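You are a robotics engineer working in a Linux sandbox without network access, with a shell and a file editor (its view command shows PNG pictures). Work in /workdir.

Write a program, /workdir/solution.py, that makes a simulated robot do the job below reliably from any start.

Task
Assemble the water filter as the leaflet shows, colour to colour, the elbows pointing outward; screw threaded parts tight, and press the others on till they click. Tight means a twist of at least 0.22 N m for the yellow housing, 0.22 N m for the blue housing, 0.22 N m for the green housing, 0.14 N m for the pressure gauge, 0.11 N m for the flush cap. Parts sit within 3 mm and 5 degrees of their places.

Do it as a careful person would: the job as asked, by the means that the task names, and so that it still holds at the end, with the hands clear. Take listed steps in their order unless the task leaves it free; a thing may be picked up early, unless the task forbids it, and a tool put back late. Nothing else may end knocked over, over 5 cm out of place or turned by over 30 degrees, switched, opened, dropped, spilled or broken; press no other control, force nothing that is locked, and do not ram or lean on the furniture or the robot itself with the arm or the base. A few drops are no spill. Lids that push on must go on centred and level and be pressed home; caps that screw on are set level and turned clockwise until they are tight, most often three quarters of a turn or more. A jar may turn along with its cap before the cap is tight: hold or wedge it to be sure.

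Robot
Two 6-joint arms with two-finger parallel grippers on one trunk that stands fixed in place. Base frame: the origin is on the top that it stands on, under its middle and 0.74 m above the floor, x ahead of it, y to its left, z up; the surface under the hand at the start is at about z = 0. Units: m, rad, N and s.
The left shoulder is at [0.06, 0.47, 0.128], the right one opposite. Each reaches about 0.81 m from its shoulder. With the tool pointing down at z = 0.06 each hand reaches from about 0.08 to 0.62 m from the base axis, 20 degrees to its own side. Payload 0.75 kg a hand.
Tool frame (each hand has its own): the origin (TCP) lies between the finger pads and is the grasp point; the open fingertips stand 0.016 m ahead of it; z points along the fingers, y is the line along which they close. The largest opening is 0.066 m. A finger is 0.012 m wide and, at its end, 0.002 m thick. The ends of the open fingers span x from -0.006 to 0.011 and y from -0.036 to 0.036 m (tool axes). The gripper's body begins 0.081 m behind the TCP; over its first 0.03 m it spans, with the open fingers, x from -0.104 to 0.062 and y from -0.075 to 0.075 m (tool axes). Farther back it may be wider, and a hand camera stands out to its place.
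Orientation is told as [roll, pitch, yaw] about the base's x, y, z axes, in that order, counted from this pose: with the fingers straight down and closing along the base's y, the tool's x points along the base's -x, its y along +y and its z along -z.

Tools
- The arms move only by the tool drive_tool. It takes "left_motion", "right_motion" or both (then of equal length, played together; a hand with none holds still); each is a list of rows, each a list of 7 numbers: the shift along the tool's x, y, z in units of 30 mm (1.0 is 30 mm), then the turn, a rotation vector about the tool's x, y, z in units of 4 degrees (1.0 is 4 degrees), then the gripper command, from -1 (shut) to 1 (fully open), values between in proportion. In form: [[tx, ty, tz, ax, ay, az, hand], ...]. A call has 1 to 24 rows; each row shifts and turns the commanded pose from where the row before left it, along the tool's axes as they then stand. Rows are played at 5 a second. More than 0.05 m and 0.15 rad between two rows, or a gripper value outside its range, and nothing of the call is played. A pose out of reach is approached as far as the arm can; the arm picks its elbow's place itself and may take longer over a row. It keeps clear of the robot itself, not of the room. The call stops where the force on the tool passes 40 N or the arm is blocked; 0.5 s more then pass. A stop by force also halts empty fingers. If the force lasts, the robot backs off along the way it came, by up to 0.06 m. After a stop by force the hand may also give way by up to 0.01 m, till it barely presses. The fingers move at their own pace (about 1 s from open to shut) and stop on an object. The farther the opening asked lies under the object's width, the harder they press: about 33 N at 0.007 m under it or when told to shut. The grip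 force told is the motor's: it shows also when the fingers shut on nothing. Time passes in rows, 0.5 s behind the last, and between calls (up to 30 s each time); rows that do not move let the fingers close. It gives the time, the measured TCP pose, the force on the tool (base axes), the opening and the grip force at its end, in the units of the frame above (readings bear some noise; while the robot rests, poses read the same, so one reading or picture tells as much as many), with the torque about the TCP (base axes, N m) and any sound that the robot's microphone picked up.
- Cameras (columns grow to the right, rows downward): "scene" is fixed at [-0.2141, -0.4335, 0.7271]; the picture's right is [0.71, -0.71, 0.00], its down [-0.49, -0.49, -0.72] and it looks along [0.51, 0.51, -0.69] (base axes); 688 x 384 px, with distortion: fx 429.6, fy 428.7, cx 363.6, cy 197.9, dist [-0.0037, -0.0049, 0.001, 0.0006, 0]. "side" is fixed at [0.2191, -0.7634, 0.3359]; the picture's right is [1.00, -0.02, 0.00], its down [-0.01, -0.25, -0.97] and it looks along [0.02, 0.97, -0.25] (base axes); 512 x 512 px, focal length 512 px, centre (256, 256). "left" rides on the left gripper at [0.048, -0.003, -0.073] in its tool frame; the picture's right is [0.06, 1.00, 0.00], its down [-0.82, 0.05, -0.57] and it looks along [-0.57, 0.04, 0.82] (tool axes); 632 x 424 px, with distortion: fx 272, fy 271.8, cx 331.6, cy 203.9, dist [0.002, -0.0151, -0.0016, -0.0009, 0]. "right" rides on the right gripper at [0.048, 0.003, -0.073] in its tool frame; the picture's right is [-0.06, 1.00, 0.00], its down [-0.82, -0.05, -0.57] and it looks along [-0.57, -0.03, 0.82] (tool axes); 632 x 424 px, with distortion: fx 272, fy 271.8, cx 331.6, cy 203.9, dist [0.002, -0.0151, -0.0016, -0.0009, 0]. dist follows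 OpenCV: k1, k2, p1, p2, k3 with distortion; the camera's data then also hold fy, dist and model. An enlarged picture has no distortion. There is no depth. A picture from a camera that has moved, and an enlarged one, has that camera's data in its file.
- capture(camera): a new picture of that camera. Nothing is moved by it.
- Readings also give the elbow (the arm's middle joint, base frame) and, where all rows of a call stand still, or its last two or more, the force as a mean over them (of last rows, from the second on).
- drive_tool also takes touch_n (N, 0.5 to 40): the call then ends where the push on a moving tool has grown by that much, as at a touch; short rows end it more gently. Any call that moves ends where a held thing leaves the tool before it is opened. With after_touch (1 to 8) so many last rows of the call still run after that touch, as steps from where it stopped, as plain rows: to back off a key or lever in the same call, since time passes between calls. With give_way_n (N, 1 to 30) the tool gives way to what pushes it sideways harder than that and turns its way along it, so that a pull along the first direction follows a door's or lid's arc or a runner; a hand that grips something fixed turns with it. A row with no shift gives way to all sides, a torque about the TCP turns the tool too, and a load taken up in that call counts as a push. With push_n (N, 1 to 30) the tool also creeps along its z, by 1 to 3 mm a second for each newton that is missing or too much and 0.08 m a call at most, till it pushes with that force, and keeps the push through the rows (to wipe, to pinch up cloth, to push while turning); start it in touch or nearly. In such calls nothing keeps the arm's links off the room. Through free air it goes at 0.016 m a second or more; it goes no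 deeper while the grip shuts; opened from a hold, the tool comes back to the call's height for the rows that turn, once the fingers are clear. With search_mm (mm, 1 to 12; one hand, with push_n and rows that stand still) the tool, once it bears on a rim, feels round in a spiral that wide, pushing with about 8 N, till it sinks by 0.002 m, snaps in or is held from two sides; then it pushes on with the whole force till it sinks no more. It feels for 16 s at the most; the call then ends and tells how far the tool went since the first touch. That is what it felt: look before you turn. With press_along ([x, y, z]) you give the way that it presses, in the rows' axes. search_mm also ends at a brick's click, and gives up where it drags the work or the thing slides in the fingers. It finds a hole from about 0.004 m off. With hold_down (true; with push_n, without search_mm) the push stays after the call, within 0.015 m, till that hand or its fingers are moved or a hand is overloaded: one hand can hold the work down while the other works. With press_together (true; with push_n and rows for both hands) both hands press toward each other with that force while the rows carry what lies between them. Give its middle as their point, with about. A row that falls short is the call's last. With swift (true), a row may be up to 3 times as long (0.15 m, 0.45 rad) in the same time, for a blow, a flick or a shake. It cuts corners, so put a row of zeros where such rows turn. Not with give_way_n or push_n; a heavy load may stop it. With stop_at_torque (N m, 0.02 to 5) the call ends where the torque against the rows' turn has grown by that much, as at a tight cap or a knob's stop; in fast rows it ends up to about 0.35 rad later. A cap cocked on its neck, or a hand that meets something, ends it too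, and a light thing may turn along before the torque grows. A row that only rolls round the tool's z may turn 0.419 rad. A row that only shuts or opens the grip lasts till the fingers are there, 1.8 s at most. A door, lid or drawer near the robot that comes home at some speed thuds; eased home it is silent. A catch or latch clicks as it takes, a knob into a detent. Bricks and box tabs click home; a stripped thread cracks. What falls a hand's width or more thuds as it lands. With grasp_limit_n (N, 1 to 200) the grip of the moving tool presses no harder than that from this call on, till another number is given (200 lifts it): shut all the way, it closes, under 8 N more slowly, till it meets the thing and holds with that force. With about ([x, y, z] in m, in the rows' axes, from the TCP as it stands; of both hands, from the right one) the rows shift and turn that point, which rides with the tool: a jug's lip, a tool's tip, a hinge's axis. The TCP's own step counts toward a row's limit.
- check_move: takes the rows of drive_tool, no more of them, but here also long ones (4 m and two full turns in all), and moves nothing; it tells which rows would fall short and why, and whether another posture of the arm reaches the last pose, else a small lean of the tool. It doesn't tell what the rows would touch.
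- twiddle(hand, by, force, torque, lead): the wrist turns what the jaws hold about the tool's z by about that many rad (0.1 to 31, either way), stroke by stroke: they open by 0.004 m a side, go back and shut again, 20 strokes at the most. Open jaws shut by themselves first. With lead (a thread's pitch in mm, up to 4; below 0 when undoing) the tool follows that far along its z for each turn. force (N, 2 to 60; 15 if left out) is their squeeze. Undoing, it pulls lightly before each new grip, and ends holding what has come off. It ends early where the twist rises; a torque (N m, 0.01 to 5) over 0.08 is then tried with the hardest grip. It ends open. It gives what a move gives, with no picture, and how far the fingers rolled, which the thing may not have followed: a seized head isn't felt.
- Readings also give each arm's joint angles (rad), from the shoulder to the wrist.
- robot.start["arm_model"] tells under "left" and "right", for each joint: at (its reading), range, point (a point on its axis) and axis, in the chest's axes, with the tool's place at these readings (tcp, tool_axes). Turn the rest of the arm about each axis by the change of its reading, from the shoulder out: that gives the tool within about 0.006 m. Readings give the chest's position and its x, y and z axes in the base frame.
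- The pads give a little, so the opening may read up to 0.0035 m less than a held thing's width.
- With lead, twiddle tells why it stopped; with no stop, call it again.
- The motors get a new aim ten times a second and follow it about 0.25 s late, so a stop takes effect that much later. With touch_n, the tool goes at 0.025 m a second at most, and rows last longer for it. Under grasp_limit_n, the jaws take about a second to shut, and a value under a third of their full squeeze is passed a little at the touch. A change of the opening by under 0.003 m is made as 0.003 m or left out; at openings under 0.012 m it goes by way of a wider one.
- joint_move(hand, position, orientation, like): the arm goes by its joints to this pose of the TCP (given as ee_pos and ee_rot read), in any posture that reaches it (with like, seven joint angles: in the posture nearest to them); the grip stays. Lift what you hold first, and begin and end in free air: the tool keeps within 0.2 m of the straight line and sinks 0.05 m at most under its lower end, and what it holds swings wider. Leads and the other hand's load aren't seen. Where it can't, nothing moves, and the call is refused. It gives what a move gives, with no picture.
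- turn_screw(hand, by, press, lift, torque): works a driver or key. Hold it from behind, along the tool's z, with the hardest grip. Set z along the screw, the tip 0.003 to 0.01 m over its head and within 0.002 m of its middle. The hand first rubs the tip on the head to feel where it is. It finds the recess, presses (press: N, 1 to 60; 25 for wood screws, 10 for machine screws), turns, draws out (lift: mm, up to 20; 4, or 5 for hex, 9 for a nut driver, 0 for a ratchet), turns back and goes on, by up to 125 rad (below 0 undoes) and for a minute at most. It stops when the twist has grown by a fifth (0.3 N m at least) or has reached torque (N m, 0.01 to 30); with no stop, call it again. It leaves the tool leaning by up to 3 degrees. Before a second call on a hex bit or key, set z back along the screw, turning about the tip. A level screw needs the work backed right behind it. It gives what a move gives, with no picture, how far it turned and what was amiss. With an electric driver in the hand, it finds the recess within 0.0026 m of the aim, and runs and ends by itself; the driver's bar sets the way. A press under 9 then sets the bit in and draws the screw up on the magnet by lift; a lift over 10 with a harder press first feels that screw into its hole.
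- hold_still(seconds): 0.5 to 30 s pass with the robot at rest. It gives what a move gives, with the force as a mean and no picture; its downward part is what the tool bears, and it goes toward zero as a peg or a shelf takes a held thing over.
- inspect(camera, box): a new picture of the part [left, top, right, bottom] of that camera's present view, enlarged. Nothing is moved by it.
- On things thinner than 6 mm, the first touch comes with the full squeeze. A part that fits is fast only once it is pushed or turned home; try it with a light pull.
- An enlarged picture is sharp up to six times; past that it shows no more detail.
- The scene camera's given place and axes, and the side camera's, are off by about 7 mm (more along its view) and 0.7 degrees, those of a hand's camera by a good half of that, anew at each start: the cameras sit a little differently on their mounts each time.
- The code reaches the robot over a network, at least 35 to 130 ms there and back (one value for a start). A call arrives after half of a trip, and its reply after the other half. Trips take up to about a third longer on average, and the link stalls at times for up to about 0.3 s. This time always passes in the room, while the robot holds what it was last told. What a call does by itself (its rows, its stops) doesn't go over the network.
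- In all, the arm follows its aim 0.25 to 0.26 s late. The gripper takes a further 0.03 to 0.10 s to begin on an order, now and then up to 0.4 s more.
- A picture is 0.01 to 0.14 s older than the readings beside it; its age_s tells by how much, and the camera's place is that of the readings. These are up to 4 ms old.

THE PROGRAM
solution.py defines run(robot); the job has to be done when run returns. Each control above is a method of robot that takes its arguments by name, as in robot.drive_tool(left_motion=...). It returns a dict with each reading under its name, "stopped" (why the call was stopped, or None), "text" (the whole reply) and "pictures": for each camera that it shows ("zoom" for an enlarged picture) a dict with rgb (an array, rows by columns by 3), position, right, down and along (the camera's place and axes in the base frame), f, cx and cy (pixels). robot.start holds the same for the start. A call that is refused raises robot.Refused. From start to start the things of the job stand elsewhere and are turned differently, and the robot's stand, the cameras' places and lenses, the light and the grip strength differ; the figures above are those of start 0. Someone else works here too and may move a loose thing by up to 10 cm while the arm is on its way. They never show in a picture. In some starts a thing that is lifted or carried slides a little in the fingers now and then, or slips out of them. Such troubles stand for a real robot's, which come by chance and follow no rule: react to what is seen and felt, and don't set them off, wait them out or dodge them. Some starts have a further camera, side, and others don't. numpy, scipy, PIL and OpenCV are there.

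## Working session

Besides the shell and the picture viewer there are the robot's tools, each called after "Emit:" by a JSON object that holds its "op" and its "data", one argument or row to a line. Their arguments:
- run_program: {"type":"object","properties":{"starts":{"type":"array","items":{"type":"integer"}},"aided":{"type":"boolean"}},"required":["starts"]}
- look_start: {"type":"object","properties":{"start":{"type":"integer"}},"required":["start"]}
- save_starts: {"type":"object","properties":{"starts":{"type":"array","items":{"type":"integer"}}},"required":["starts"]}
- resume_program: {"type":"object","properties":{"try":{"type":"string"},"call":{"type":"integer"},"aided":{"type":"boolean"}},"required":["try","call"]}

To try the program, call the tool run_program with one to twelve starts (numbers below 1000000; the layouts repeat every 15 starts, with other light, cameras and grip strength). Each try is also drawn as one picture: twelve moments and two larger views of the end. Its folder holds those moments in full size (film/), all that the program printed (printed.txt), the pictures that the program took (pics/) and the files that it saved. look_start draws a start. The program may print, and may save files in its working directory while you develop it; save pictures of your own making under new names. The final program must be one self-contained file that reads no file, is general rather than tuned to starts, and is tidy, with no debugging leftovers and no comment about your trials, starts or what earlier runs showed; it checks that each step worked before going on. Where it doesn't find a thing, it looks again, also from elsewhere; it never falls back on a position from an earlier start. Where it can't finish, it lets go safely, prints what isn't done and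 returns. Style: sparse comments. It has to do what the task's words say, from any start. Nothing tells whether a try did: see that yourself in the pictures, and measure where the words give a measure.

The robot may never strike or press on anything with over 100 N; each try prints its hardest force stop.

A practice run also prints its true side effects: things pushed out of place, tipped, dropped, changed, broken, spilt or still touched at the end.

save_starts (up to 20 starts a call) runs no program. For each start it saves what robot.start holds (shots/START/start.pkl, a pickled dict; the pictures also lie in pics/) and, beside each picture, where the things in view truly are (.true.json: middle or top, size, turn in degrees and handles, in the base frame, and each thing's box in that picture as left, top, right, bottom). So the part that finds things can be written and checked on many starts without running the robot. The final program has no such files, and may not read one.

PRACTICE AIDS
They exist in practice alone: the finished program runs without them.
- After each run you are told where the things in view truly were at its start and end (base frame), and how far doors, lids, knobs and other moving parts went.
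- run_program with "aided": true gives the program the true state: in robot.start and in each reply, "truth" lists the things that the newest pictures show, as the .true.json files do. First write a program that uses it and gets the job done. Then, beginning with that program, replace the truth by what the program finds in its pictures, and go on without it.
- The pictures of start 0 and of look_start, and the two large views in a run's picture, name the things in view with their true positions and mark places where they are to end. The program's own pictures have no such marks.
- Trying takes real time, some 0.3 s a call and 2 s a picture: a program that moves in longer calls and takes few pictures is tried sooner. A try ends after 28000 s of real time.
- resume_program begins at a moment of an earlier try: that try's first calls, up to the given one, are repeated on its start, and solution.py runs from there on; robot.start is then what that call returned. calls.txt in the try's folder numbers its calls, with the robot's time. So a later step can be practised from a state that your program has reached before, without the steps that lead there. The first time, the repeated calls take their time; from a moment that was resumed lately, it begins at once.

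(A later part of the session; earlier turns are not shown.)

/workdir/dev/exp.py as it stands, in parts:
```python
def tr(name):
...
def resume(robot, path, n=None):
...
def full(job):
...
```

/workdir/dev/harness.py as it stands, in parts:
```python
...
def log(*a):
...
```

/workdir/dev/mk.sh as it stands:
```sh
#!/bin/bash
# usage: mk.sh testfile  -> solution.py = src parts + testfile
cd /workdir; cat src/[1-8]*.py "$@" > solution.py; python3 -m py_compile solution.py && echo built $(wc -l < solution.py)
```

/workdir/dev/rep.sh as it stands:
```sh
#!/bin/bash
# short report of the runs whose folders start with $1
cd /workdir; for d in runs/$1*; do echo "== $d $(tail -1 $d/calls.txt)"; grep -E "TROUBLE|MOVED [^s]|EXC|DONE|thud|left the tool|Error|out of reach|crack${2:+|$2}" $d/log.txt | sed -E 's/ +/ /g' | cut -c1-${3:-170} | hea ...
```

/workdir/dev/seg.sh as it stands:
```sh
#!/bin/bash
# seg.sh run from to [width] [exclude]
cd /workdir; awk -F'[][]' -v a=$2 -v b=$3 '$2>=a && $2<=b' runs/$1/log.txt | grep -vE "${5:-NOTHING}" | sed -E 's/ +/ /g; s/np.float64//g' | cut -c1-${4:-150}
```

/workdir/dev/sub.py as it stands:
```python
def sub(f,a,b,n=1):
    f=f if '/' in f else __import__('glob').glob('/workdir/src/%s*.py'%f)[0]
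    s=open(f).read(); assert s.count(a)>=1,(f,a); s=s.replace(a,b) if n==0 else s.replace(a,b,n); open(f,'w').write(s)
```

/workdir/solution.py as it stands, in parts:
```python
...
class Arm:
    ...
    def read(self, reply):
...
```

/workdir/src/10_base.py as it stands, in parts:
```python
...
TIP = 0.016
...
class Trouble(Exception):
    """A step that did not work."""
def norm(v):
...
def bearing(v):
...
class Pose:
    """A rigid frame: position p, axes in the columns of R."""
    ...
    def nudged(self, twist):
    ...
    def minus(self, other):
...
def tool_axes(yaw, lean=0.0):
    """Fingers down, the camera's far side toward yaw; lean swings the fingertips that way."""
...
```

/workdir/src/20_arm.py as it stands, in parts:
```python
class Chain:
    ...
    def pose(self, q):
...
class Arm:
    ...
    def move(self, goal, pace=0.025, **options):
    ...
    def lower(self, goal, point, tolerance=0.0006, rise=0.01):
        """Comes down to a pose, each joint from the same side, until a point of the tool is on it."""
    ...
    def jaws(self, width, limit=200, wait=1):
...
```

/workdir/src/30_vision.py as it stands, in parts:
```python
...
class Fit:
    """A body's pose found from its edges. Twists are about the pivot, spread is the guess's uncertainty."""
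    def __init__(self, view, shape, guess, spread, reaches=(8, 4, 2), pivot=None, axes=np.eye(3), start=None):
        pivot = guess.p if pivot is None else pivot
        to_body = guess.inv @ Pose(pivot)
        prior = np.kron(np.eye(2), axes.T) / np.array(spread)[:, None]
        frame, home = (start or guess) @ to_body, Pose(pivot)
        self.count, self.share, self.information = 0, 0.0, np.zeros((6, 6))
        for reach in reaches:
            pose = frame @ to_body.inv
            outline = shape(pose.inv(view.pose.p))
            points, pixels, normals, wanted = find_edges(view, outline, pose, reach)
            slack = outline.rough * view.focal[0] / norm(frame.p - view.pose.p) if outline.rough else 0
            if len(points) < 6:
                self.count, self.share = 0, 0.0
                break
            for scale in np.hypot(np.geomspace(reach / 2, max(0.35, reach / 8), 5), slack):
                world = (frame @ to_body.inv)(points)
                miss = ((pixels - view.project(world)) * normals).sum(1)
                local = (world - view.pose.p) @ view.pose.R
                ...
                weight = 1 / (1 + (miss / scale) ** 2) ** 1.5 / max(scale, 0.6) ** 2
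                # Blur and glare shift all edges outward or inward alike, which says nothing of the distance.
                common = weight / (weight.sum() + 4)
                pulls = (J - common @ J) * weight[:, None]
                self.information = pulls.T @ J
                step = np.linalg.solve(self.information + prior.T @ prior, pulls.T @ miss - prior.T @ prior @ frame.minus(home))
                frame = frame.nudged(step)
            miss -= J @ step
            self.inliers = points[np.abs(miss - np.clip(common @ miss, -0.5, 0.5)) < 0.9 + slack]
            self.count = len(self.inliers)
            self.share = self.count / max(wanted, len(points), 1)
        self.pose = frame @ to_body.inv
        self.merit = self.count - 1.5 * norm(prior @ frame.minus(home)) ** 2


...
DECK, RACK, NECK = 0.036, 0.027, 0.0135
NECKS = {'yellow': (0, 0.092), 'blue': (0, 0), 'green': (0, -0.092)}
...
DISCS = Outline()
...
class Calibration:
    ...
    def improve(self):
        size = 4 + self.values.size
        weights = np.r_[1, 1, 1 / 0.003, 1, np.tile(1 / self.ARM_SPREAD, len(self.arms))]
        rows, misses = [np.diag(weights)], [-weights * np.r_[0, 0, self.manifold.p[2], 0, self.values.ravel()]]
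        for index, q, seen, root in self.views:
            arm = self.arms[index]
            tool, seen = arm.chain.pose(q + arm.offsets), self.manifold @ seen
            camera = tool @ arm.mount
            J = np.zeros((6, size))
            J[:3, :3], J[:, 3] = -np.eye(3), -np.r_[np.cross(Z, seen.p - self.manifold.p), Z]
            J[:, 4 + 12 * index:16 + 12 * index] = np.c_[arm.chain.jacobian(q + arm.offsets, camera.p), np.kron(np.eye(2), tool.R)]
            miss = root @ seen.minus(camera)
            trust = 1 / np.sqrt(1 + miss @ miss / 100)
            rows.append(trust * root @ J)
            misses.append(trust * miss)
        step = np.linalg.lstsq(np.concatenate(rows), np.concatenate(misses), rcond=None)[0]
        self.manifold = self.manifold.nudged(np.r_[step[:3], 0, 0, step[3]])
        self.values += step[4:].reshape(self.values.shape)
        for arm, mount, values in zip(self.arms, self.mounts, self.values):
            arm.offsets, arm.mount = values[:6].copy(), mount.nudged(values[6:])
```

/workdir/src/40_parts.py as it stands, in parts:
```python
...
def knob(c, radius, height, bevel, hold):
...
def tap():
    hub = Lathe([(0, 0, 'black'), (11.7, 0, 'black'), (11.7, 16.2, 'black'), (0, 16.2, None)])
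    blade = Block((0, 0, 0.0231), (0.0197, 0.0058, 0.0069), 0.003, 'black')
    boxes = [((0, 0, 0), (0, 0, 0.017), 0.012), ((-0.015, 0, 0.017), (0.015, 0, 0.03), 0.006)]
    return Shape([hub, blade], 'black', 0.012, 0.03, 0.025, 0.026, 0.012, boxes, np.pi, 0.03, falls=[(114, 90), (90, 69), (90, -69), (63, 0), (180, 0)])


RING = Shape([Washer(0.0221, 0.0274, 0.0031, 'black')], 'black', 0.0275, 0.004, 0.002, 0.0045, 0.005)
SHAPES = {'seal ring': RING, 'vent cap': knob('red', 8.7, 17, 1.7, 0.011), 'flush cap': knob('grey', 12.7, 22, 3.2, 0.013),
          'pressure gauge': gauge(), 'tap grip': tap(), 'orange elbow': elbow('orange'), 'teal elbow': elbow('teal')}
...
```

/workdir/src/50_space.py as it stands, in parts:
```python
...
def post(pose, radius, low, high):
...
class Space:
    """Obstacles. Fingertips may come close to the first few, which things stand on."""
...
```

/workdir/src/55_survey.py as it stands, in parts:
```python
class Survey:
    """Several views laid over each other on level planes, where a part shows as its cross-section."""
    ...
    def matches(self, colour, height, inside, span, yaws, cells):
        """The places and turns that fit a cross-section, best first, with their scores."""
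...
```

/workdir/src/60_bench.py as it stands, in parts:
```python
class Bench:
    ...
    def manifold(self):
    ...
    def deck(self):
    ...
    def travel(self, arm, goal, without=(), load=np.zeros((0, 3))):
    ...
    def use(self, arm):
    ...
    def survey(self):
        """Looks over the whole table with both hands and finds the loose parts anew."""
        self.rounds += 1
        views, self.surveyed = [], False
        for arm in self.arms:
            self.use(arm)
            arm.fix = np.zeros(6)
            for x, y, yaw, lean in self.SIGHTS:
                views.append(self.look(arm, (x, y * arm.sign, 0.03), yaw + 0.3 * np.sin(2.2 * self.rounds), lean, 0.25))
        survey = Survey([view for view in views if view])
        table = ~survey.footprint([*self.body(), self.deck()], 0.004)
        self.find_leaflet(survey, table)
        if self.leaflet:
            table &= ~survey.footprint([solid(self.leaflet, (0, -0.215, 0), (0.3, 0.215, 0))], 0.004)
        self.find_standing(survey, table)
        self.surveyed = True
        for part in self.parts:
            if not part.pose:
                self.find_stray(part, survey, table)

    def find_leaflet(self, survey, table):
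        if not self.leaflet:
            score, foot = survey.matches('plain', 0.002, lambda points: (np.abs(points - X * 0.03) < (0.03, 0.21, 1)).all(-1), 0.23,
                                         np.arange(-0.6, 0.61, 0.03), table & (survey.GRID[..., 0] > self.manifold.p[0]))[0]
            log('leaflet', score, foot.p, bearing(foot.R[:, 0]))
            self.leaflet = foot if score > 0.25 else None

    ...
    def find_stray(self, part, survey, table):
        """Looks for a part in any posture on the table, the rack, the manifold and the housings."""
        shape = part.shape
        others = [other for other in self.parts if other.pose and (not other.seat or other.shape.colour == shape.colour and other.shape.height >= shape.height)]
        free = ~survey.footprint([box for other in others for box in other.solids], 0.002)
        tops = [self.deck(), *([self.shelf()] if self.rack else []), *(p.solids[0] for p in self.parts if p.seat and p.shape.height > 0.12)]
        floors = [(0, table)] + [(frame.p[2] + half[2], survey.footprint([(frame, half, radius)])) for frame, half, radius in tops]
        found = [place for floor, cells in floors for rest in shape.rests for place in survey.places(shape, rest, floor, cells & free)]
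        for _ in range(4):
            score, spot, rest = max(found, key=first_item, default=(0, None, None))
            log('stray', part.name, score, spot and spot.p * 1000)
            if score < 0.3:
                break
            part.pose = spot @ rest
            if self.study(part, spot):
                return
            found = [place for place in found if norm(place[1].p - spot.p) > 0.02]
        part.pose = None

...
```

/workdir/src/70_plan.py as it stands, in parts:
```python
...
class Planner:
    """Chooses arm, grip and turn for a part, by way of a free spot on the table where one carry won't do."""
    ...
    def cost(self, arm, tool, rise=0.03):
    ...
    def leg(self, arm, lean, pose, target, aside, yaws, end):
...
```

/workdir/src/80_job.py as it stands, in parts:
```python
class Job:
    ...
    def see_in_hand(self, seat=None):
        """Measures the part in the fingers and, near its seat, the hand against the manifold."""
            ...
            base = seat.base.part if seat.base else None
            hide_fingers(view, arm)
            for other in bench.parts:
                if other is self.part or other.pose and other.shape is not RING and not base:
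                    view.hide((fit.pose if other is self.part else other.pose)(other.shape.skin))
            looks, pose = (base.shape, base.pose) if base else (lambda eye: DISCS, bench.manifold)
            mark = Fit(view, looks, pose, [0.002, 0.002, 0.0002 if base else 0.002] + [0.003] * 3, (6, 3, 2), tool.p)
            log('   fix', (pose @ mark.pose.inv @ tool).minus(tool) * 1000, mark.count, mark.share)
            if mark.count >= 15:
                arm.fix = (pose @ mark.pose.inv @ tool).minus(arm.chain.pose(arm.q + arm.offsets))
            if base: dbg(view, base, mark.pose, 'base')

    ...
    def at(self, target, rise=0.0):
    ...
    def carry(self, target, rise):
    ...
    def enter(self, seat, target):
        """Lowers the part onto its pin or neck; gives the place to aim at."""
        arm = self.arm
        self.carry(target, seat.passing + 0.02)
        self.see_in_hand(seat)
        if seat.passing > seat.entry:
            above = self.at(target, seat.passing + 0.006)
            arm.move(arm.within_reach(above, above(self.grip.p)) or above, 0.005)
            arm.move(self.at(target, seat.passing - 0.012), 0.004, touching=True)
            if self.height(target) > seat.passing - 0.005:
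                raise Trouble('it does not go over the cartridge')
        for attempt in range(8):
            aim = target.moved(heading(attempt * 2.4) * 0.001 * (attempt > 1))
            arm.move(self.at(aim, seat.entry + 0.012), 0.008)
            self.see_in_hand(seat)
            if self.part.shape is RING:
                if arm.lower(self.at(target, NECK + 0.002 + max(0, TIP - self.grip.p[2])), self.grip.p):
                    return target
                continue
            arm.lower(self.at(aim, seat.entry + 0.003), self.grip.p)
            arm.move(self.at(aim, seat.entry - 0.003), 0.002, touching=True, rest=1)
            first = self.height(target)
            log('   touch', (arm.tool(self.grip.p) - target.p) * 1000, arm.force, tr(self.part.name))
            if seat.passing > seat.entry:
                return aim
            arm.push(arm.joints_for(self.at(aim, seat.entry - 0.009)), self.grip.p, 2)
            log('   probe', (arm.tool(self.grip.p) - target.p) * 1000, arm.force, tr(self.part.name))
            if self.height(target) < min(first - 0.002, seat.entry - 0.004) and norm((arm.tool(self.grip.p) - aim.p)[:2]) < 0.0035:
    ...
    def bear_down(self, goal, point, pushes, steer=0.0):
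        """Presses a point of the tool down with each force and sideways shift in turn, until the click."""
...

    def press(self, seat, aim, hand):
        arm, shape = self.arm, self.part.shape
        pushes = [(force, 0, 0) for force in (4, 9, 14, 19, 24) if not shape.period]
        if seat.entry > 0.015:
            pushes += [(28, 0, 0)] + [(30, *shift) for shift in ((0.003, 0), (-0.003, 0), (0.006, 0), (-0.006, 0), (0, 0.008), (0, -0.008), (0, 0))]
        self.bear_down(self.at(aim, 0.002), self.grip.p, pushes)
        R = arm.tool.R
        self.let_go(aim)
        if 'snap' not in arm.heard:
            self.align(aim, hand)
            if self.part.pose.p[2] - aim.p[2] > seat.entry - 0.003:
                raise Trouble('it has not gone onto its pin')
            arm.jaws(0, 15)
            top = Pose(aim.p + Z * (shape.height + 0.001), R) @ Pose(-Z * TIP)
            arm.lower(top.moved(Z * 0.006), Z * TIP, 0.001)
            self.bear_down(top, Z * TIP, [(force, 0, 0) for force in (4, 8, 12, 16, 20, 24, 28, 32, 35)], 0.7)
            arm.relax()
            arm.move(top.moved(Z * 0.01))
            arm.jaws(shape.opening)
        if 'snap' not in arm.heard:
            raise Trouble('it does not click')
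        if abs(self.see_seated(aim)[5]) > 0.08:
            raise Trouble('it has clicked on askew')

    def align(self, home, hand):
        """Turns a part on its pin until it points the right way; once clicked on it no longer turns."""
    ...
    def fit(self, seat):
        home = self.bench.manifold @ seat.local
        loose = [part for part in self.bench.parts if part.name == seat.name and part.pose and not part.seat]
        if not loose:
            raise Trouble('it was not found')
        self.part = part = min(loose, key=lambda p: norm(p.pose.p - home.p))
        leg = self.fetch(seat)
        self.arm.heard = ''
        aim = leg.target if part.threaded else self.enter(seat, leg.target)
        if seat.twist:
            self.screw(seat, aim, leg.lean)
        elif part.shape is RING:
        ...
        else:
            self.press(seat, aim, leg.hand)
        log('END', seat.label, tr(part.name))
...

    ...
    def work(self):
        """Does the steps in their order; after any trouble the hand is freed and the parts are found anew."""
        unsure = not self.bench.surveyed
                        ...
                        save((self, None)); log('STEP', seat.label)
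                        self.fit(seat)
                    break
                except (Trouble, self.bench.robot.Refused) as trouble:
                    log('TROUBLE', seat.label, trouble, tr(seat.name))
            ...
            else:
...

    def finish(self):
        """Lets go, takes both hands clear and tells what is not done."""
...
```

Emit:
{"op": "resume_program", "data": {
  "try": "050_start21",
  "call": 460,
  "aided": true
}}

```text
start 21: the program ran to its end; ended at 925 s after 152 calls; force stops 0; side effects: none; picture: runs/055_start21/film.png
truly, at the start (base frame, m): seal ring middle [0.422, 0.154, 0.029], turned -77.0 degrees; seal ring middle [0.442, 0.068, 0.029], turned -77.0 degrees; seal ring middle [0.461, -0.018, 0.029], turned -77.0 degrees; yellow cartridge middle [0.403, 0.361, 0.05], turned -109.0 degrees; yellow housing middle [0.545, -0.158, 0.063], turned -74.0 degrees; vent cap middle [0.154, -0.083, 0.009], turned -65.0 degrees; blue cartridge middle [0.264, 0.342, 0.05], turned -124.0 degrees; blue housing middle [0.454, -0.214, 0.063], turned -113.0 degrees; vent cap middle [0.368, -0.246, 0.009], turned -98.0 degrees; green cartridge middle [0.484, 0.233, 0.05], turned -83.0 degrees; green housing middle [0.337, -0.183, 0.063], turned -62.0 degrees; vent cap middle [0.24, -0.167, 0.009], turned -70.0 degrees; orange elbow middle [0.307, 0.28, 0.019], turned -157.0 degrees; teal elbow middle [0.413, 0.257, 0.019], turned 25.0 degrees; tap grip middle [0.16, 0.16, 0.015], turned 11.0 degrees; pressure gauge middle [0.131, 0.238, 0.016], turned -120.0 degrees
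truly, at the end (base frame, m): seal ring middle [0.313, 0.133, 0.038], turned -139.0 degrees; seal ring middle [0.313, 0.041, 0.038], turned -155.0 degrees; seal ring middle [0.312, -0.052, 0.038], turned -23.0 degrees; yellow cartridge middle [0.312, 0.132, 0.086], turned -154.0 degrees; yellow housing middle [0.312, 0.132, 0.103], turned 158.0 degrees; vent cap middle [0.312, 0.132, 0.165], turned -46.0 degrees; blue cartridge middle [0.312, 0.04, 0.086], turned -155.0 degrees; blue housing middle [0.312, 0.04, 0.103], turned 112.0 degrees; vent cap middle [0.368, -0.246, 0.009], turned -98.0 degrees; green cartridge middle [0.312, -0.052, 0.086], turned -158.0 degrees; green housing middle [0.312, -0.052, 0.103], turned 95.0 degrees; vent cap middle [0.312, 0.04, 0.166], turned -49.0 degrees; orange elbow middle [0.307, 0.28, 0.019], turned -157.0 degrees; teal elbow middle [0.413, 0.257, 0.019], turned 25.0 degrees; tap grip middle [0.16, 0.16, 0.015], turned 11.0 degrees; pressure gauge middle [0.131, 0.238, 0.016], turned -120.0 degrees
```

```bash
cd /workdir; dev/seg.sh 055_start21 470 900 120 "lower|saved|see |in hand|fix|plan|direct|touch|probe|shut|heard" | sed -E 's/\[\(\[.*\], [-0-9.]+, ([0-9]+)\)\]/tilt \1/'
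```

```text
[478] TRIAL 3.0 [ 3.19 0.12 19.78]
[479] push 9 0.0 0 [ 0.08 0.16 -1.5 ] [-1.01 -3.55 6.87] tilt 0
[480] push 16 0.0 0 [-0.05 -0.08 -1.68] [ 0.55 -0.79 13.91] tilt 0
[481] push 22 0.0 0 [-0.46 -1.23 -4.27] [ 8.47 14.49 25.39] snap tilt 2
[499] TRIAL 0.0 [ 3.29 0.12 19.3 ]
[500] push 9 0.0 0 [ 0.29 0.21 -1.56] [2.36 2.06 5.82] tilt 0
[501] push 16 0.0 0 [-0.56 -1.62 -3.48] [ 5.78 8.45 15.13] tilt 3
[502] push 22 0.0 0 [-0.51 -1.68 -3.55] [ 6.43 10.12 19.86] tilt 3
[503] push 27 0.0 0 [-0.51 -1.68 -3.55] [ 5.56 6.58 20.66] tilt 3
[544] TRIAL 5.0 [ 3.34 0.08 19.4 ]
[545] push 9 0.0 0 [-0.34 -0.05 -1.59] [-3.59 -8.77 8.91] tilt 1
[546] push 16 0.0 0 [-0.41 -0.36 -1.76] [-2.12 -6.39 14.7 ] tilt 2
[547] push 22 0.0 0 [-0.53 -0.61 -3.45] [ 1. -0.18 20.54] snap tilt 0
[565] TRIAL 3.0 [ 3.56 0.18 19.19]
[566] push 27 0.0 0 [-0.46 -0.78 -3.79] [ 2.19 0.45 21.73] snap tilt 2
[584] TRIAL 0.0 [ 2.96 0.05 19.65]
[585] push 27 0.0 0 [-1.11 -2.03 -3.75] [ 5.78 7.34 21.61] tilt 1
[586] push 29 0.0 0 [-1.05 -2.1 -3.73] [ 5.68 7.76 23.17] tilt 1
[605] TRIAL 3.0 [ 3.03 0.1 18.95]
[606] push 9 0.0 0 [ 0.13 -0.01 -1.58] [-0.87 -3.78 8.08] tilt 1
[607] push 16 0.0 0 [ 0.03 -0.07 -1.63] [ 3.5 4.99 15.64] tilt 1
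[608] push 22 0.0 0 [-0.43 -0.8 -3.37] [ 4.32 5.89 20.28] tilt 2
[609] push 27 0.0 0 [-0.4 -0.86 -3.34] [ 5.89 9.32 26.11] tilt 2
```

```bash
cd /workdir; dev/seg.sh 050_start20 808 824 170 "saved"; echo; dev/seg.sh 050_start25 578 592 170 "saved"; echo; dev/seg.sh 050_start24 1040 1053 170 saved; grep STEP runs/050_start24/log.txt | tr '\n' ' ' | sed -E 's/STEP //g; s/ on the [a-z]+ [a-z]+//g'
```

```text
[808] tighten 0.09 0.32 35.08
[809] tighten 0.1 0.34 27.11
[810] tighten 0.12 0.35 24.87
[811] tighten 0.14 0.43 39.87
[815] seated [ 0.33 0.36 0.39 -0. -0. -0. ] 117 0.78 [([0.24, 0.04, 0.052], 53.0, 0)]
[815] END pressure gauge [([0.24, 0.04, 0.052], 53.0, 0)]
[815] STEP tap grip
[815] direct 1.74 [((0.97), 'left', 0.15), ((1.05), 'left', 0.3), ((2.14), 'left', 0.45), ((3.42), 'right', 0.6)]
[815] plan 1.74 left 0.3 [236.82 106. 36.06]
[818] see [ 2.74 0.56 -1.04 -0. 0. -36.73] 113 0.72
[819] lower [ 0.81 -0.74 1.71] [ 2.79 -3.31 -2.98 -6.36 0.56 13.04]
[820] see [ 0.22 -0.75 -0.77 0. 0. 4.41] 107 0.68
[821] lower [ 0.88 -0.26 0.9 ] [-0.64 -2.58 0.68 1.71 -4.02 1.96]
[822] shut 22.2 [-1.08 0. -1.15 0. -2.88 0. ]
[822] TROUBLE tap grip the fingers missed it [([0.344, 0.24, 0.015], 21.0, 0)]

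[582] plan 5.68 left 0.0 [120. 120. 0.]
[584] MOVED pressure gauge [0.164, 0.329, 0.016] 0 by 68.07 hand 54.42
[585] see [0.99 1.61 0.08 0. 0. 0. ] 71 0.99
[586] lower [-2.09 -0.22 -1.75] [ 5.36 1.65 6.82 5.09 -9.14 14.94]
[587] lower [-0.04 0.13 0.16] [-0.83 2.7 -2.03 0.26 3.46 6.53]
[588] see [ 0.04 0.07 -0.01 0. 0. -0. ] 59 0.82
[589] shut 24.8 [-0.17 0. -1.49 0. -2.86 0. ]
[591] in hand [ 0.03 0.43 0.17 0.26 -0.13 0. ] 42 0.95 42 40

[1040] seated [-0.09 -0.44 -2.11 -0. 0. 0. ] 35 0.36 []
[1040] END flush cap []
[1040] STEP pressure gauge
[1040] direct 1.72 [(1.71, 'left', 0.15), (1.71, 'right', 0.15), (1.77, 'left', 0.3), (1.77, 'right', 0.3)]
[1040] plan 1.72 left 0.15 [239.15 39.9 35.47]
[1043] see [-1.43 -0.49 -0.74 -0. -0. -0. ] 80 0.54
[1044] lower [-2.37 -2.8 2.14] [16.01 -9.61 1.29 -3.66 -3.95 18.54]
[1045] lower [-0.93 -1.83 1.37] [ 3.19 -1.04 -5.09 7.04 4.96 -4.21]
[1046] see [ 0.05 -0.11 -0.46 -0. -0. -0. ] 81 0.54
[1047] lower [-1.14 -1.64 1.73] [ 5.26 -3.01 -4.82 3.9 6.8 -2.6 ]
[1048] lower [ 0.15 0.79 -0.89] [-4.33 1.8 2. 4.23 -1.86 -1.57]
[1049] shut 38.5 [ 0.02 0. -0.12 0. -0.89 -0. ]
[1050] drive_tool stopped in row 3 (left hand): the held thing left the tool; the commanded pose is now the measured one stopped in row 3 (left hand): the held thing left
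[1051] TROUBLE pressure gauge the hand was stopped [([0.177, 0.254, 0.016], -72.0, 0)]
[80] seal ring [102] seal ring [361] seal ring [388] yellow cartridge [409] blue cartridge [432] green cartridge [493] yellow housing [561] blue housing [641] green housing [695] vent cap [726] vent cap [817] vent cap [844] vent cap [877] flush cap [1040] pressure gauge [1101] pressure gauge [1228] tap grip [1269] orange elbow [1305] teal elbow 
```

```bash
cd /workdir; grep -E "found (pressure|flush)|stray" runs/050_start25/log.txt | cut -c1-120; grep MOVED runs/050_start25/log.txt | cut -c1-120; dev/seg.sh 050_start24 102 361 150 "saved|in hand|fix" | awk 'NR<30 || NR%12==0' | head -50
```

```text
[80] found flush cap 0.93 [146. 374.   0.]
[80] found pressure gauge 0.91 [230. 326.   0.]
[781] found flush cap 0.73 [244.   -22.    36.77]
[781] found pressure gauge 0.01 [232. 320.   0.]
[781] stray pressure gauge 0.91 [166. 330.   0.]
[100] MOVED seal ring [0.313, 0.132, 0.038] 0 by 17.06 hand 35.82
[121] MOVED seal ring [0.312, 0.04, 0.038] 0 by 16.03 hand 36.44
[141] MOVED seal ring [0.311, -0.052, 0.038] 0 by 18.14 hand 42.16
[584] MOVED pressure gauge [0.164, 0.329, 0.016] 0 by 68.07 hand 54.42
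[102] seated [-0.6 0.27 -0.49 -3.73 -0.91 0. ] 72 0.73 [([0.311, 0.133, 0.038], -137.0, 0)]
[102] END seal ring on the yellow neck [([0.311, 0.133, 0.038], -137.0, 0)]
[102] STEP seal ring on the blue neck
[102] direct 4.09 [((1.41), 'left', 0), ((1.41), 'left', 0), ((1.41), 'right', 0), ((1.41), 'right', 0)]
[340] plan 4.09 right 0 [311.15 40.05 35.47]
[344] see [ 0.26 3.53 -1.63 -0. 0. -0. ] 78 0.82
[345] lower [-0.31 -1.35 -1.9 ] [ -0.02 -7.95 21.74 -3.12 -13.09 3.55]
[346] see [-0.17 0.17 -0.4 0. 0. 0. ] 77 0.84
[347] lower [-0.77 0.22 -1.97] [ 1.29 0.46 5.69 -0.13 -4.52 5.7 ]
[348] shut 4.7 [ 0.72 0. 2. 0. 2.95 -0. ]
[349] MOVED seal ring [0.447, -0.014, 0.05] 0 by 21.02 hand 35.26
[356] lower [ 0.97 1.28 -2.98] [ 0.64 2.48 4.99 -2.79 -13.48 -0.27]
[357] lower [-0.56 0.14 -1.35] [ 0.54 -1.18 6.83 1.12 -5.78 2.24]
[359] MOVED seal ring [0.311, 0.04, 0.038] 0 by 14.04 hand 44.89
[361] seated [ -0.43 0.22 -0.69 -39.85 20.3 -0.02] 68 0.76 [([0.311, 0.04, 0.038], -25.0, 0)]
[361] END seal ring on the blue neck [([0.311, 0.04, 0.038], -25.0, 0)]
[361] STEP seal ring on the green neck
[361] direct 2.45 [((1.41), 'right', 0), ((1.42), 'right', 0), ((1.42), 'left', 0), ((1.43), 'left', 0)]
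[361] plan 2.45 left 0 [311.34 -51.95 35.47]
```

```bash
cd /workdir; python3 - <<'E'
import glob,re,numpy as np
n=0;bad=[]
for f in sorted(glob.glob('/workdir/runs/050*/log.txt')+glob.glob('/workdir/runs/043*/log.txt')):
    prev=-9;step=''
    for l in open(f):
        if 'STEP' in l: step=l.strip()
        m=re.match(r'\[(\d+)\]\s+lower \[(.*?)\]',l)
        if m:
            c=int(m.group(1)); v=np.array(m.group(2).split(),float)
            if c==prev+1:
                n+=1
                if v[2]<-2.3: bad.append((f.split('/')[3],c,v[2],step[:30]))
            prev=c
print(n,len(bad)); [print(b) for b in bad[:20]]
E
```

```text
948 44
('043_start15', 209, np.float64(-2.67), '[191] STEP green cartridge')
('043_start15', 241, np.float64(-5.89), '[220] STEP yellow housing')
('043_start15', 244, np.float64(-2.62), '[220] STEP yellow housing')
('043_start15', 245, np.float64(-5.7), '[220] STEP yellow housing')
('043_start15', 261, np.float64(-5.71), '[220] STEP yellow housing')
('043_start15', 263, np.float64(-6.49), '[220] STEP yellow housing')
('043_start15', 272, np.float64(-6.89), '[220] STEP yellow housing')
('043_start15', 287, np.float64(-4.45), '[220] STEP yellow housing')
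('043_start15', 288, np.float64(-2.37), '[220] STEP yellow housing')
('043_start15', 298, np.float64(-2.67), '[220] STEP yellow housing')
('043_start15', 307, np.float64(-2.78), '[220] STEP yellow housing')
('043_start15', 316, np.float64(-2.57), '[220] STEP yellow housing')
('043_start15', 318, np.float64(-2.39), '[220] STEP yellow housing')
('043_start15', 356, np.float64(-3.01), '[338] STEP blue housing')
('043_start15', 357, np.float64(-2.58), '[338] STEP blue housing')
('043_start15', 371, np.float64(-2.67), '[338] STEP blue housing')
('043_start15', 689, np.float64(-2.49), '[533] STEP flush cap')
('043_start15', 727, np.float64(-3.48), '[533] STEP flush cap')
('043_start15', 837, np.float64(-2.58), '[741] STEP pressure gauge')
('043_start17', 107, np.float64(-2.55), '[103] STEP seal ring on the bl')
```

```bash
cd /workdir/dev; python3 - <<'E'
from sub import sub
sub('40', "knob('red', 8.7, 17, 1.7, 0.011)", "knob('red', 8.7, 17, 1.7, 0.0125)")
sub('40', "0.012, 0.03, 0.025, 0.026, 0.012, boxes", "0.012, 0.03, 0.025, 0.0275, 0.012, boxes")
sub('30', "self.count, self.share, self.information = 0, 0.0, np.zeros((6, 6))", "self.count, self.share, self.information = 0, 0.0, np.zeros((6, 6))")
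sub('30', "points, pixels, normals, wanted = find_edges", "points, pixels, normals, self.wanted = find_edges")
sub('30', """            self.inliers = points[np.abs(miss - np.clip(common @ miss, -0.5, 0.5)) < 0.9 + slack]
            self.count = len(self.inliers)
            self.share = self.count / max(wanted, len(points), 1)""", """            self.count = int((np.abs(miss - np.clip(common @ miss, -0.5, 0.5)) < 0.9 + slack).sum())
            self.share = self.count / max(self.wanted, len(points))""")
sub('80', """            if mark.count >= 15:
""", """            if mark.share < 0.2 and mark.wanted > 30:
                raise Trouble('its seat is not where it was')
            if mark.count >= 15:
""")
sub('80', """        arm = self.arm
        self.carry(target, seat.passing + 0.02)
        self.see_in_hand(seat)
        if seat.passing > seat.entry:""", """        arm, sleeved = self.arm, seat.passing > seat.entry
        self.carry(target, seat.passing + 0.02)
        self.see_in_hand(seat)
        if sleeved:""")
sub('80', "arm.lower(self.at(aim, seat.entry + 0.003), self.grip.p)", "arm.lower(self.at(aim, seat.entry + (0.008 if sleeved else 0.003)), self.grip.p)")
sub('80', """            if seat.passing > seat.entry:
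                return aim""", """            if sleeved:
                return aim""")
sub('80', """    def press(self, seat, aim, hand):
        arm, shape = self.arm, self.part.shape
        pushes = [(force, 0, 0) for force in (4, 9, 14, 19, 24) if not shape.period]
        if seat.entry > 0.015:
            pushes += [(28, 0, 0)] + [(30, *shift)""", """    def press(self, seat, aim, leg):
        \"\"\"Presses the part home in the fingers or, if need be, with the shut fingertips on its top.\"\"\"
        arm, shape, ahead = self.arm, self.part.shape, 0.013 * leg.lean
        pushes = [(force, ahead, 0) for force in (4, 9, 14, 19, 24, 28) if not shape.period]
        if seat.entry > 0.015:
            pushes += [(30, *shift)""")
sub('80', "self.align(aim, hand)\n", "self.align(aim, leg.hand)\n")
sub('80', """            top = Pose(aim.p + Z * (shape.height + 0.001), R) @ Pose(-Z * TIP)
            arm.lower(top.moved(Z * 0.006), Z * TIP, 0.001)
            self.bear_down(top, Z * TIP, [(force, 0, 0) for force in (4, 8, 12, 16, 20, 24, 28, 32, 35)], 0.7)""",
"""            corner = Z * TIP + X * 0.004 * (leg.lean > 0)
            top = Pose(aim.p + Z * (shape.height + 0.001), R) @ Pose(-corner)
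            arm.lower(top.moved(Z * 0.006), corner, 0.001)
            self.bear_down(top, corner, [(force, ahead, 0) for force in (4, 8, 12, 16, 20, 24, 28, 32)], 0.7)""")
sub('80', "self.press(seat, aim, leg.hand)", "self.press(seat, aim, leg)")
sub('80', """                        self.fit(seat)
                    break""", """                        self.fit(seat)
                        unsure = norm(self.arm.fix[:2]) > 0.0035
                    break""")
sub('80', '"""Does the steps in their order; after any trouble the hand is freed and the parts are found anew."""',
 '"""Does the steps in their order; after any trouble, or a shift of the manifold, all things are found anew."""')
sub('60', """        survey = Survey([view for view in views if view])
""", """        survey = Survey([view for view in views if view])
        self.follow_manifold(survey)
""")
sub('60', """    def find_leaflet(self""", """    def follow_manifold(self, survey):
        \"\"\"Finds the manifold anew and, if it has moved, takes the parts on it along.\"\"\"
        def white(points):
            gaps = Space([], [self.deck(), *(post(self.manifold @ Pose((*place, 0)), 0.034, 0, DECK) for place in NECKS.values())])
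            inside = gaps.gaps(self.manifold(points.reshape(-1, 3) + Z * 0.01)) < 0
            return (inside.sum(1) == 1).reshape(points.shape[:2])

        near = np.linalg.norm((survey.GRID - self.manifold.p)[..., :2], axis=-1) < 0.13
        rough = survey.matches('plain', DECK, white, 0.19, bearing(self.manifold.R[:, 0]) + np.arange(-0.8, 0.81, 0.04), near)[0][1]
        trials = [[Fit(view, lambda eye: DISCS, guess, [0.006, 0.006, 1e-4, 1e-4, 1e-4, 0.04]) for view in survey.views]
                  for guess in (self.manifold, rough.moved(Z * self.manifold.p[2]))]
        fits = [fit for fit in max(trials, key=lambda fits: sum(fit.count for fit in fits)) if fit.count > 60 and fit.share > 0.3]
        shift = np.median([fit.pose.minus(self.manifold) for fit in fits], 0) if len(fits) > 2 else np.zeros(6)
        log('manifold', shift * 1000, len(fits), rough.minus(self.manifold) * 1000)
        if norm(shift[:2]) + 0.12 * abs(shift[5]) > 0.0025:
            moved = self.manifold.nudged(shift) @ self.manifold.inv
            self.calibration.manifold = moved @ self.manifold
            for part in self.parts:
                if part.seat or part.threaded:
                    part.pose = moved @ part.pose

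    def find_leaflet(self""")
sub('60', """        found = [place for floor, cells in floors""", """        floors += [(RACK, table)] * (shape is RING)
        found = [place for floor, cells in floors""")
E
cat > e9.py <<'E'
def run(robot):
    job = resume(robot, '050_start21/state_460.pkl')
    b = job.bench; arm = b.arms[0]; b.use(arm); arm.jaws(0, 15)
    p = b.manifold((-0.06, 0.175, 0.03)); R = tool_axes(bearing(p - arm.chain.shoulder))
    b.travel(arm, Pose(p, R)); arm.move(Pose(p - Y * 0.06, R), 0.004, touching=True); arm.move(Pose(p, R)); arm.move(Pose(p + Z * 0.1, R)); arm.jaws(0.05)
    log('SHOVED', tr('yellow housing'), tr('green housing'))
    full(job); job.finish()
E
cd ..; dev/mk.sh dev/harness.py dev/exp.py dev/e9.py
```

```text
built 1839
```

Emit:
{"op": "resume_program", "data": {
  "try": "050_start21",
  "call": 460,
  "aided": true
}}

```text
start 21: the program crashed; ended at 765 s after 3 calls; force stops 1, the hardest at 43 N; side effects: prefilter vent0 is still touched; picture: runs/056_start21/film.png
truly, at the start (base frame, m): seal ring middle [0.422, 0.154, 0.029], turned -77.0 degrees; seal ring middle [0.442, 0.068, 0.029], turned -77.0 degrees; seal ring middle [0.461, -0.018, 0.029], turned -77.0 degrees; yellow cartridge middle [0.403, 0.361, 0.05], turned -109.0 degrees; yellow housing middle [0.545, -0.158, 0.063], turned -74.0 degrees; vent cap middle [0.154, -0.083, 0.009], turned -65.0 degrees; blue cartridge middle [0.264, 0.342, 0.05], turned -124.0 degrees; blue housing middle [0.454, -0.214, 0.063], turned -113.0 degrees; vent cap middle [0.368, -0.246, 0.009], turned -98.0 degrees; green cartridge middle [0.484, 0.233, 0.05], turned -83.0 degrees; green housing middle [0.337, -0.183, 0.063], turned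 -62.0 degrees; vent cap middle [0.24, -0.167, 0.009], turned -70.0 degrees; orange elbow middle [0.307, 0.28, 0.019], turned -157.0 degrees; teal elbow middle [0.413, 0.257, 0.019], turned 25.0 degrees; tap grip middle [0.16, 0.16, 0.015], turned 11.0 degrees; pressure gauge middle [0.131, 0.238, 0.016], turned -120.0 degrees
truly, at the end (base frame, m): seal ring middle [0.313, 0.133, 0.038], turned -139.0 degrees; seal ring middle [0.313, 0.041, 0.038], turned -155.0 degrees; seal ring middle [0.312, -0.051, 0.038], turned -23.0 degrees; yellow cartridge middle [0.312, 0.132, 0.086], turned -154.0 degrees; yellow housing middle [0.312, 0.132, 0.103], turned 158.0 degrees; vent cap middle [0.312, 0.132, 0.165], turned -51.0 degrees; blue cartridge middle [0.312, 0.04, 0.086], turned -155.0 degrees; blue housing middle [0.312, 0.04, 0.103], turned 112.0 degrees; vent cap middle [0.368, -0.246, 0.009], turned -98.0 degrees; green cartridge middle [0.312, -0.052, 0.086], turned -158.0 degrees; green housing middle [0.312, -0.052, 0.103], turned 94.0 degrees; vent cap middle [0.24, -0.167, 0.009], turned -70.0 degrees; orange elbow middle [0.307, 0.28, 0.019], turned -157.0 degrees; teal elbow middle [0.413, 0.257, 0.019], turned 25.0 degrees; tap grip middle [0.16, 0.16, 0.015], turned 11.0 degrees; pressure gauge middle [0.131, 0.238, 0.016], turned -120.0 degrees
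Traceback (most recent call last):
  File "solution.py", line 1837, in run
    b.travel(arm, Pose(p, R)); arm.move(Pose(p - Y * 0.06, R), 0.004, touching=True); arm.move(Pose(p, R)); arm.move(Pose(p + Z * 0.1, R)); arm.jaws(0.05)
    ~~~~~~~~^^^^^^^^^^^^^^^^^
  File "solution.py", line 973, in travel
    arm.follow(arm.line(goal) if near else self.space(without).route(arm, goal, np.r_[load, hand_points(max(arm.width, arm.opening))]))
    ~~~~~~~~~~^^^^^^^^^^^^^^^^^^^^^^^^^^^^^^^^^^^^^^^^^^^^^^^^^^^^^^^^^^^^^^^^^^^^^^^^^^^^^^^^^^^^^^^^^^^^^^^^^^^^^^^^^^^^^^^^^^^^^^^^^
  File "solution.py", line 236, in follow
    if not self.command(aims, **options):
           ~~~~~~~~~~~~^^^^^^^^^^^^^^^^^
  File "solution.py", line 206, in command
    raise Trouble('the hand was stopped')
<run_path>.Trouble: the hand was stopped
```

```bash
cd /workdir; dev/rep.sh 056 "SHOVED|manifold|snap \[" 150 40 | grep -v "MOVED"
```

```text
== runs/056_start21 463 765.4 s joint_move
```

```bash
cd /workdir; cat > dev/e9.py <<'E'
def run(robot):
    job = resume(robot, '050_start21/state_460.pkl')
    b = job.bench; arm = b.arms[0]; b.use(arm); arm.jaws(0, 15)
    p = b.manifold((-0.08, 0.172, 0.035)); pl = Planner(b, [q for q in b.parts if q.name == 'tap grip'][0])
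    c, R = min(((pl.cost(arm, Pose(p, tool_axes(y, l))), tool_axes(y, l)) for y in pl.YAWS for l in pl.LEANS), key=first_item); log('cost', c)
    b.travel(arm, Pose(p, R)); arm.move(Pose(p - Y * 0.075, R), 0.004, touching=True); arm.move(Pose(p, R)); arm.move(Pose(p + Z * 0.06, R)); arm.jaws(0.05)
    log('SHOVED', tr('yellow housing'), tr('green housing'))
    full(job); job.finish()
E
dev/mk.sh dev/harness.py dev/exp.py dev/e9.py
```

```text
built 1840
```

Emit:
{"op": "resume_program", "data": {
  "try": "050_start21",
  "call": 460,
  "aided": true
}}

```text
start 21: the program crashed; ended at 768 s after 4 calls; force stops 1, the hardest at 42 N; side effects: none; picture: runs/057_start21/film.png
truly, at the start (base frame, m): seal ring middle [0.422, 0.154, 0.029], turned -77.0 degrees; seal ring middle [0.442, 0.068, 0.029], turned -77.0 degrees; seal ring middle [0.461, -0.018, 0.029], turned -77.0 degrees; yellow cartridge middle [0.403, 0.361, 0.05], turned -109.0 degrees; yellow housing middle [0.545, -0.158, 0.063], turned -74.0 degrees; vent cap middle [0.154, -0.083, 0.009], turned -65.0 degrees; blue cartridge middle [0.264, 0.342, 0.05], turned -124.0 degrees; blue housing middle [0.454, -0.214, 0.063], turned -113.0 degrees; vent cap middle [0.368, -0.246, 0.009], turned -98.0 degrees; green cartridge middle [0.484, 0.233, 0.05], turned -83.0 degrees; green housing middle [0.337, -0.183, 0.063], turned -62.0 degrees; vent cap middle [0.24, -0.167, 0.009], turned -70.0 degrees; orange elbow middle [0.307, 0.28, 0.019], turned -157.0 degrees; teal elbow middle [0.413, 0.257, 0.019], turned 25.0 degrees; tap grip middle [0.16, 0.16, 0.015], turned 11.0 degrees; pressure gauge middle [0.131, 0.238, 0.016], turned -120.0 degrees
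truly, at the end (base frame, m): seal ring middle [0.313, 0.133, 0.038], turned -139.0 degrees; seal ring middle [0.313, 0.041, 0.038], turned -155.0 degrees; seal ring middle [0.312, -0.051, 0.038], turned -23.0 degrees; yellow cartridge middle [0.312, 0.132, 0.086], turned -154.0 degrees; yellow housing middle [0.312, 0.132, 0.103], turned 158.0 degrees; vent cap middle [0.312, 0.132, 0.165], turned -46.0 degrees; blue cartridge middle [0.312, 0.04, 0.086], turned -155.0 degrees; blue housing middle [0.312, 0.04, 0.103], turned 112.0 degrees; vent cap middle [0.368, -0.246, 0.009], turned -98.0 degrees; green cartridge middle [0.312, -0.052, 0.086], turned -158.0 degrees; green housing middle [0.312, -0.052, 0.103], turned 94.0 degrees; vent cap middle [0.24, -0.167, 0.009], turned -70.0 degrees; orange elbow middle [0.307, 0.28, 0.019], turned -157.0 degrees; teal elbow middle [0.413, 0.257, 0.019], turned 25.0 degrees; tap grip middle [0.16, 0.16, 0.015], turned 11.0 degrees; pressure gauge middle [0.131, 0.238, 0.016], turned -120.0 degrees
Traceback (most recent call last):
  File "solution.py", line 1838, in run
    b.travel(arm, Pose(p, R)); arm.move(Pose(p - Y * 0.075, R), 0.004, touching=True); arm.move(Pose(p, R)); arm.move(Pose(p + Z * 0.06, R)); arm.jaws(0.05)
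                               ~~~~~~~~^^^^^^^^^^^^^^^^^^^^^^^^^^^^^^^^^^^^^^^^^^^^^^
  File "solution.py", line 283, in move
    self.follow(self.line(goal, pace), **options)
    ~~~~~~~~~~~^^^^^^^^^^^^^^^^^^^^^^^^^^^^^^^^^^
  File "solution.py", line 236, in follow
    if not self.command(aims, **options):
           ~~~~~~~~~~~~^^^^^^^^^^^^^^^^^
  File "solution.py", line 206, in command
    raise Trouble('the hand was stopped')
<run_path>.Trouble: the hand was stopped
```

```bash
cd /workdir; dev/rep.sh 057 "SHOVED|manifold|snap \[" 150 60 | grep -v "MOVED"
```

```text
== runs/057_start21 464 768.2 s joint_move
```

```bash
cd /workdir; cut -c1-300 runs/057_start21/log.txt; ls runs/057_start21/film; grep -E "END" runs/050_start23/log.txt | cut -c1-100
```

```text
[461] cost 0.13
[463]     drive_tool stopped in row 9 (left hand): the force on the tool passed its limit at 42 N (the readings are from after the stop); the commanded pose is now the measured one stopped in row 9 (left hand): the force on the tool passed its limit at 42 N (the readings are from after the stop); th
00_760s.png
01_760s.png
02_760s.png
03_760s.png
04_760s.png
05_760s.png
06_768s.png
07_768s.png
08_768s.png
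09_768s.png
10_768s.png
11_768s.png
[110] END seal ring on the yellow neck [([0.312, 0.131, 0.038], -155.0, 0)]
[130] END seal ring on the blue neck [([0.313, 0.04, 0.038], -153.0, 0)]
[149] END seal ring on the green neck [([0.312, -0.052, 0.038], -34.0, 0)]
[174] END yellow cartridge [([0.311, 0.133, 0.087], -70.0, 2)]
[202] END blue cartridge [([0.312, 0.04, 0.086], -174.0, 0)]
[260] END green cartridge [([0.311, -0.052, 0.086], -128.0, 1)]
[341] END yellow housing [([0.307, 0.134, 0.103], -128.0, 0)]
[411] END blue housing [([0.309, 0.042, 0.103], 138.0, 0)]
[460] END green housing [([0.31, -0.051, 0.103], 77.0, 0)]
[491] END vent cap on the yellow housing [([0.307, 0.133, 0.165], -56.0, 0)]
[518] END vent cap on the blue housing [([0.309, 0.041, 0.165], -46.0, 0)]
[541] END vent cap on the green housing [([0.31, -0.051, 0.165], -91.0, 0)]
[699] END flush cap []
[850] END pressure gauge [([0.237, 0.04, 0.052], -157.0, 0)]
[878] END tap grip [([0.236, 0.102, 0.051], 91.0, 0)]
[906] END orange elbow [([0.234, 0.17, 0.055], -89.0, 0)]
[970] END teal elbow [([0.239, -0.09, 0.055], -90.0, 0)]
```

```bash
cd /workdir; cat > dev/e9.py <<'E'
def run(robot):
    job = resume(robot, '050_start21/state_460.pkl')
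    b = job.bench; moved = b.manifold.nudged(np.array([0.035, -0.03, 0, 0, 0, 0.15])) @ b.manifold.inv
    b.calibration.manifold = moved @ b.manifold
    for part in b.parts:
        if part.seat: part.pose = moved @ part.pose
    full(job); job.finish()
E
dev/mk.sh dev/harness.py dev/exp.py dev/e9.py
```

```text
built 1839
```

Emit:
{"op": "resume_program", "data": {
  "try": "050_start21",
  "call": 460,
  "aided": true
}}

```text
start 21: the program ran to its end; ended at 1540 s after 581 calls; force stops 0; side effects: none; picture: runs/058_start21/film.png
truly, at the start (base frame, m): seal ring middle [0.422, 0.154, 0.029], turned -77.0 degrees; seal ring middle [0.442, 0.068, 0.029], turned -77.0 degrees; seal ring middle [0.461, -0.018, 0.029], turned -77.0 degrees; yellow cartridge middle [0.403, 0.361, 0.05], turned -109.0 degrees; yellow housing middle [0.545, -0.158, 0.063], turned -74.0 degrees; vent cap middle [0.154, -0.083, 0.009], turned -65.0 degrees; blue cartridge middle [0.264, 0.342, 0.05], turned -124.0 degrees; blue housing middle [0.454, -0.214, 0.063], turned -113.0 degrees; vent cap middle [0.368, -0.246, 0.009], turned -98.0 degrees; green cartridge middle [0.484, 0.233, 0.05], turned -83.0 degrees; green housing middle [0.337, -0.183, 0.063], turned -62.0 degrees; vent cap middle [0.24, -0.167, 0.009], turned -70.0 degrees; orange elbow middle [0.307, 0.28, 0.019], turned -157.0 degrees; teal elbow middle [0.413, 0.257, 0.019], turned 25.0 degrees; tap grip middle [0.16, 0.16, 0.015], turned 11.0 degrees; pressure gauge middle [0.131, 0.238, 0.016], turned -120.0 degrees
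truly, at the end (base frame, m): seal ring middle [0.313, 0.133, 0.038], turned -139.0 degrees; seal ring middle [0.313, 0.041, 0.038], turned -155.0 degrees; seal ring middle [0.312, -0.051, 0.038], turned -23.0 degrees; yellow cartridge middle [0.312, 0.132, 0.086], turned -154.0 degrees; yellow housing middle [0.312, 0.132, 0.103], turned 158.0 degrees; vent cap middle [0.312, 0.132, 0.165], turned -46.0 degrees; blue cartridge middle [0.312, 0.04, 0.086], turned -155.0 degrees; blue housing middle [0.312, 0.04, 0.103], turned 112.0 degrees; vent cap middle [0.312, -0.052, 0.165], turned -67.0 degrees; green cartridge middle [0.312, -0.052, 0.086], turned -158.0 degrees; green housing middle [0.312, -0.052, 0.103], turned 95.0 degrees; vent cap middle [0.312, 0.04, 0.165], turned 58.0 degrees; orange elbow middle [0.24, 0.171, 0.055], turned -91.0 degrees; teal elbow middle [0.24, -0.089, 0.055], turned -89.0 degrees; tap grip middle [0.24, 0.103, 0.051], turned 90.0 degrees; pressure gauge middle [0.24, 0.041, 0.052], turned -3.0 degrees
vent cap on the blue housing: its seat is not where it was
The filter is assembled.
```

```bash
cd /workdir; dev/rep.sh 058 "SHOVED|manifold|snap \[" 150 60 | grep -v "MOVED"
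```

```text
== runs/058_start21 1041 1539.6 s drive_tool
[470] TROUBLE vent cap on the blue housing its seat is not where it was [([0.344, 0.009, 0.197], -75.0, 0)]
[542] manifold [ -35.05 30.35 -0. -0. 0. -149.77] 9 [ -37.49 31.73 0.36 0. 0. -160. ]
[567] push 24 0.0 0 [-0.76 1.86 -6.53] [ 0.48 -4.28 23.41] snap [([0.312, 0.04, 0.165], 59.0, 0)]
[593] push 19 0.0 0 [ 0.14 -0.81 -1.31] [ 2.63 2.2 22.64] snap [([0.312, -0.052, 0.165], -67.0, 0)]
[939] push 12 0.0 0 [-0.11 -0.38 0.8 ] [ 1.1 -1.66 21.35] snap [([0.24, 0.102, 0.051], 90.0, 1)]
[967] push 8 0.0 0 [-0.16 -0.36 1.55] [-3.15 3.71 21.74] snap [([0.24, 0.17, 0.055], -91.0, 0)]
[1036] push 12 0.0 0 [ 0.12 -0.53 0.89] [-0.36 -1.17 18.65] snap [([0.24, -0.09, 0.055], -89.0, 0)]
[1040] DONE 17
```

```bash
cd /workdir; cat > dev/final.py <<'E'
import glob, re
text = ''.join(open(f).read() for f in sorted(glob.glob('/workdir/src/*.py')))
drop = re.compile(r'^\s*(if (fit|base): )?(log|dbg|dump|save)\(')
text = ''.join(l for l in text.splitlines(True) if not drop.match(l))
assert not re.search(r'\b(log|dbg|dump|save|tr)\(|SPY', text)
compile(text, 'solution.py', 'exec')
open('/workdir/solution.py', 'w').write(text); print('final', text.count('\n'), 'lines; longest', max(map(len, text.splitlines())))
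E
python3 dev/final.py; python3 -m pyflakes solution.py 2>&1 | head
```

```text
final 1700 lines; longest 160
python3.13: No module named pyflakes
```

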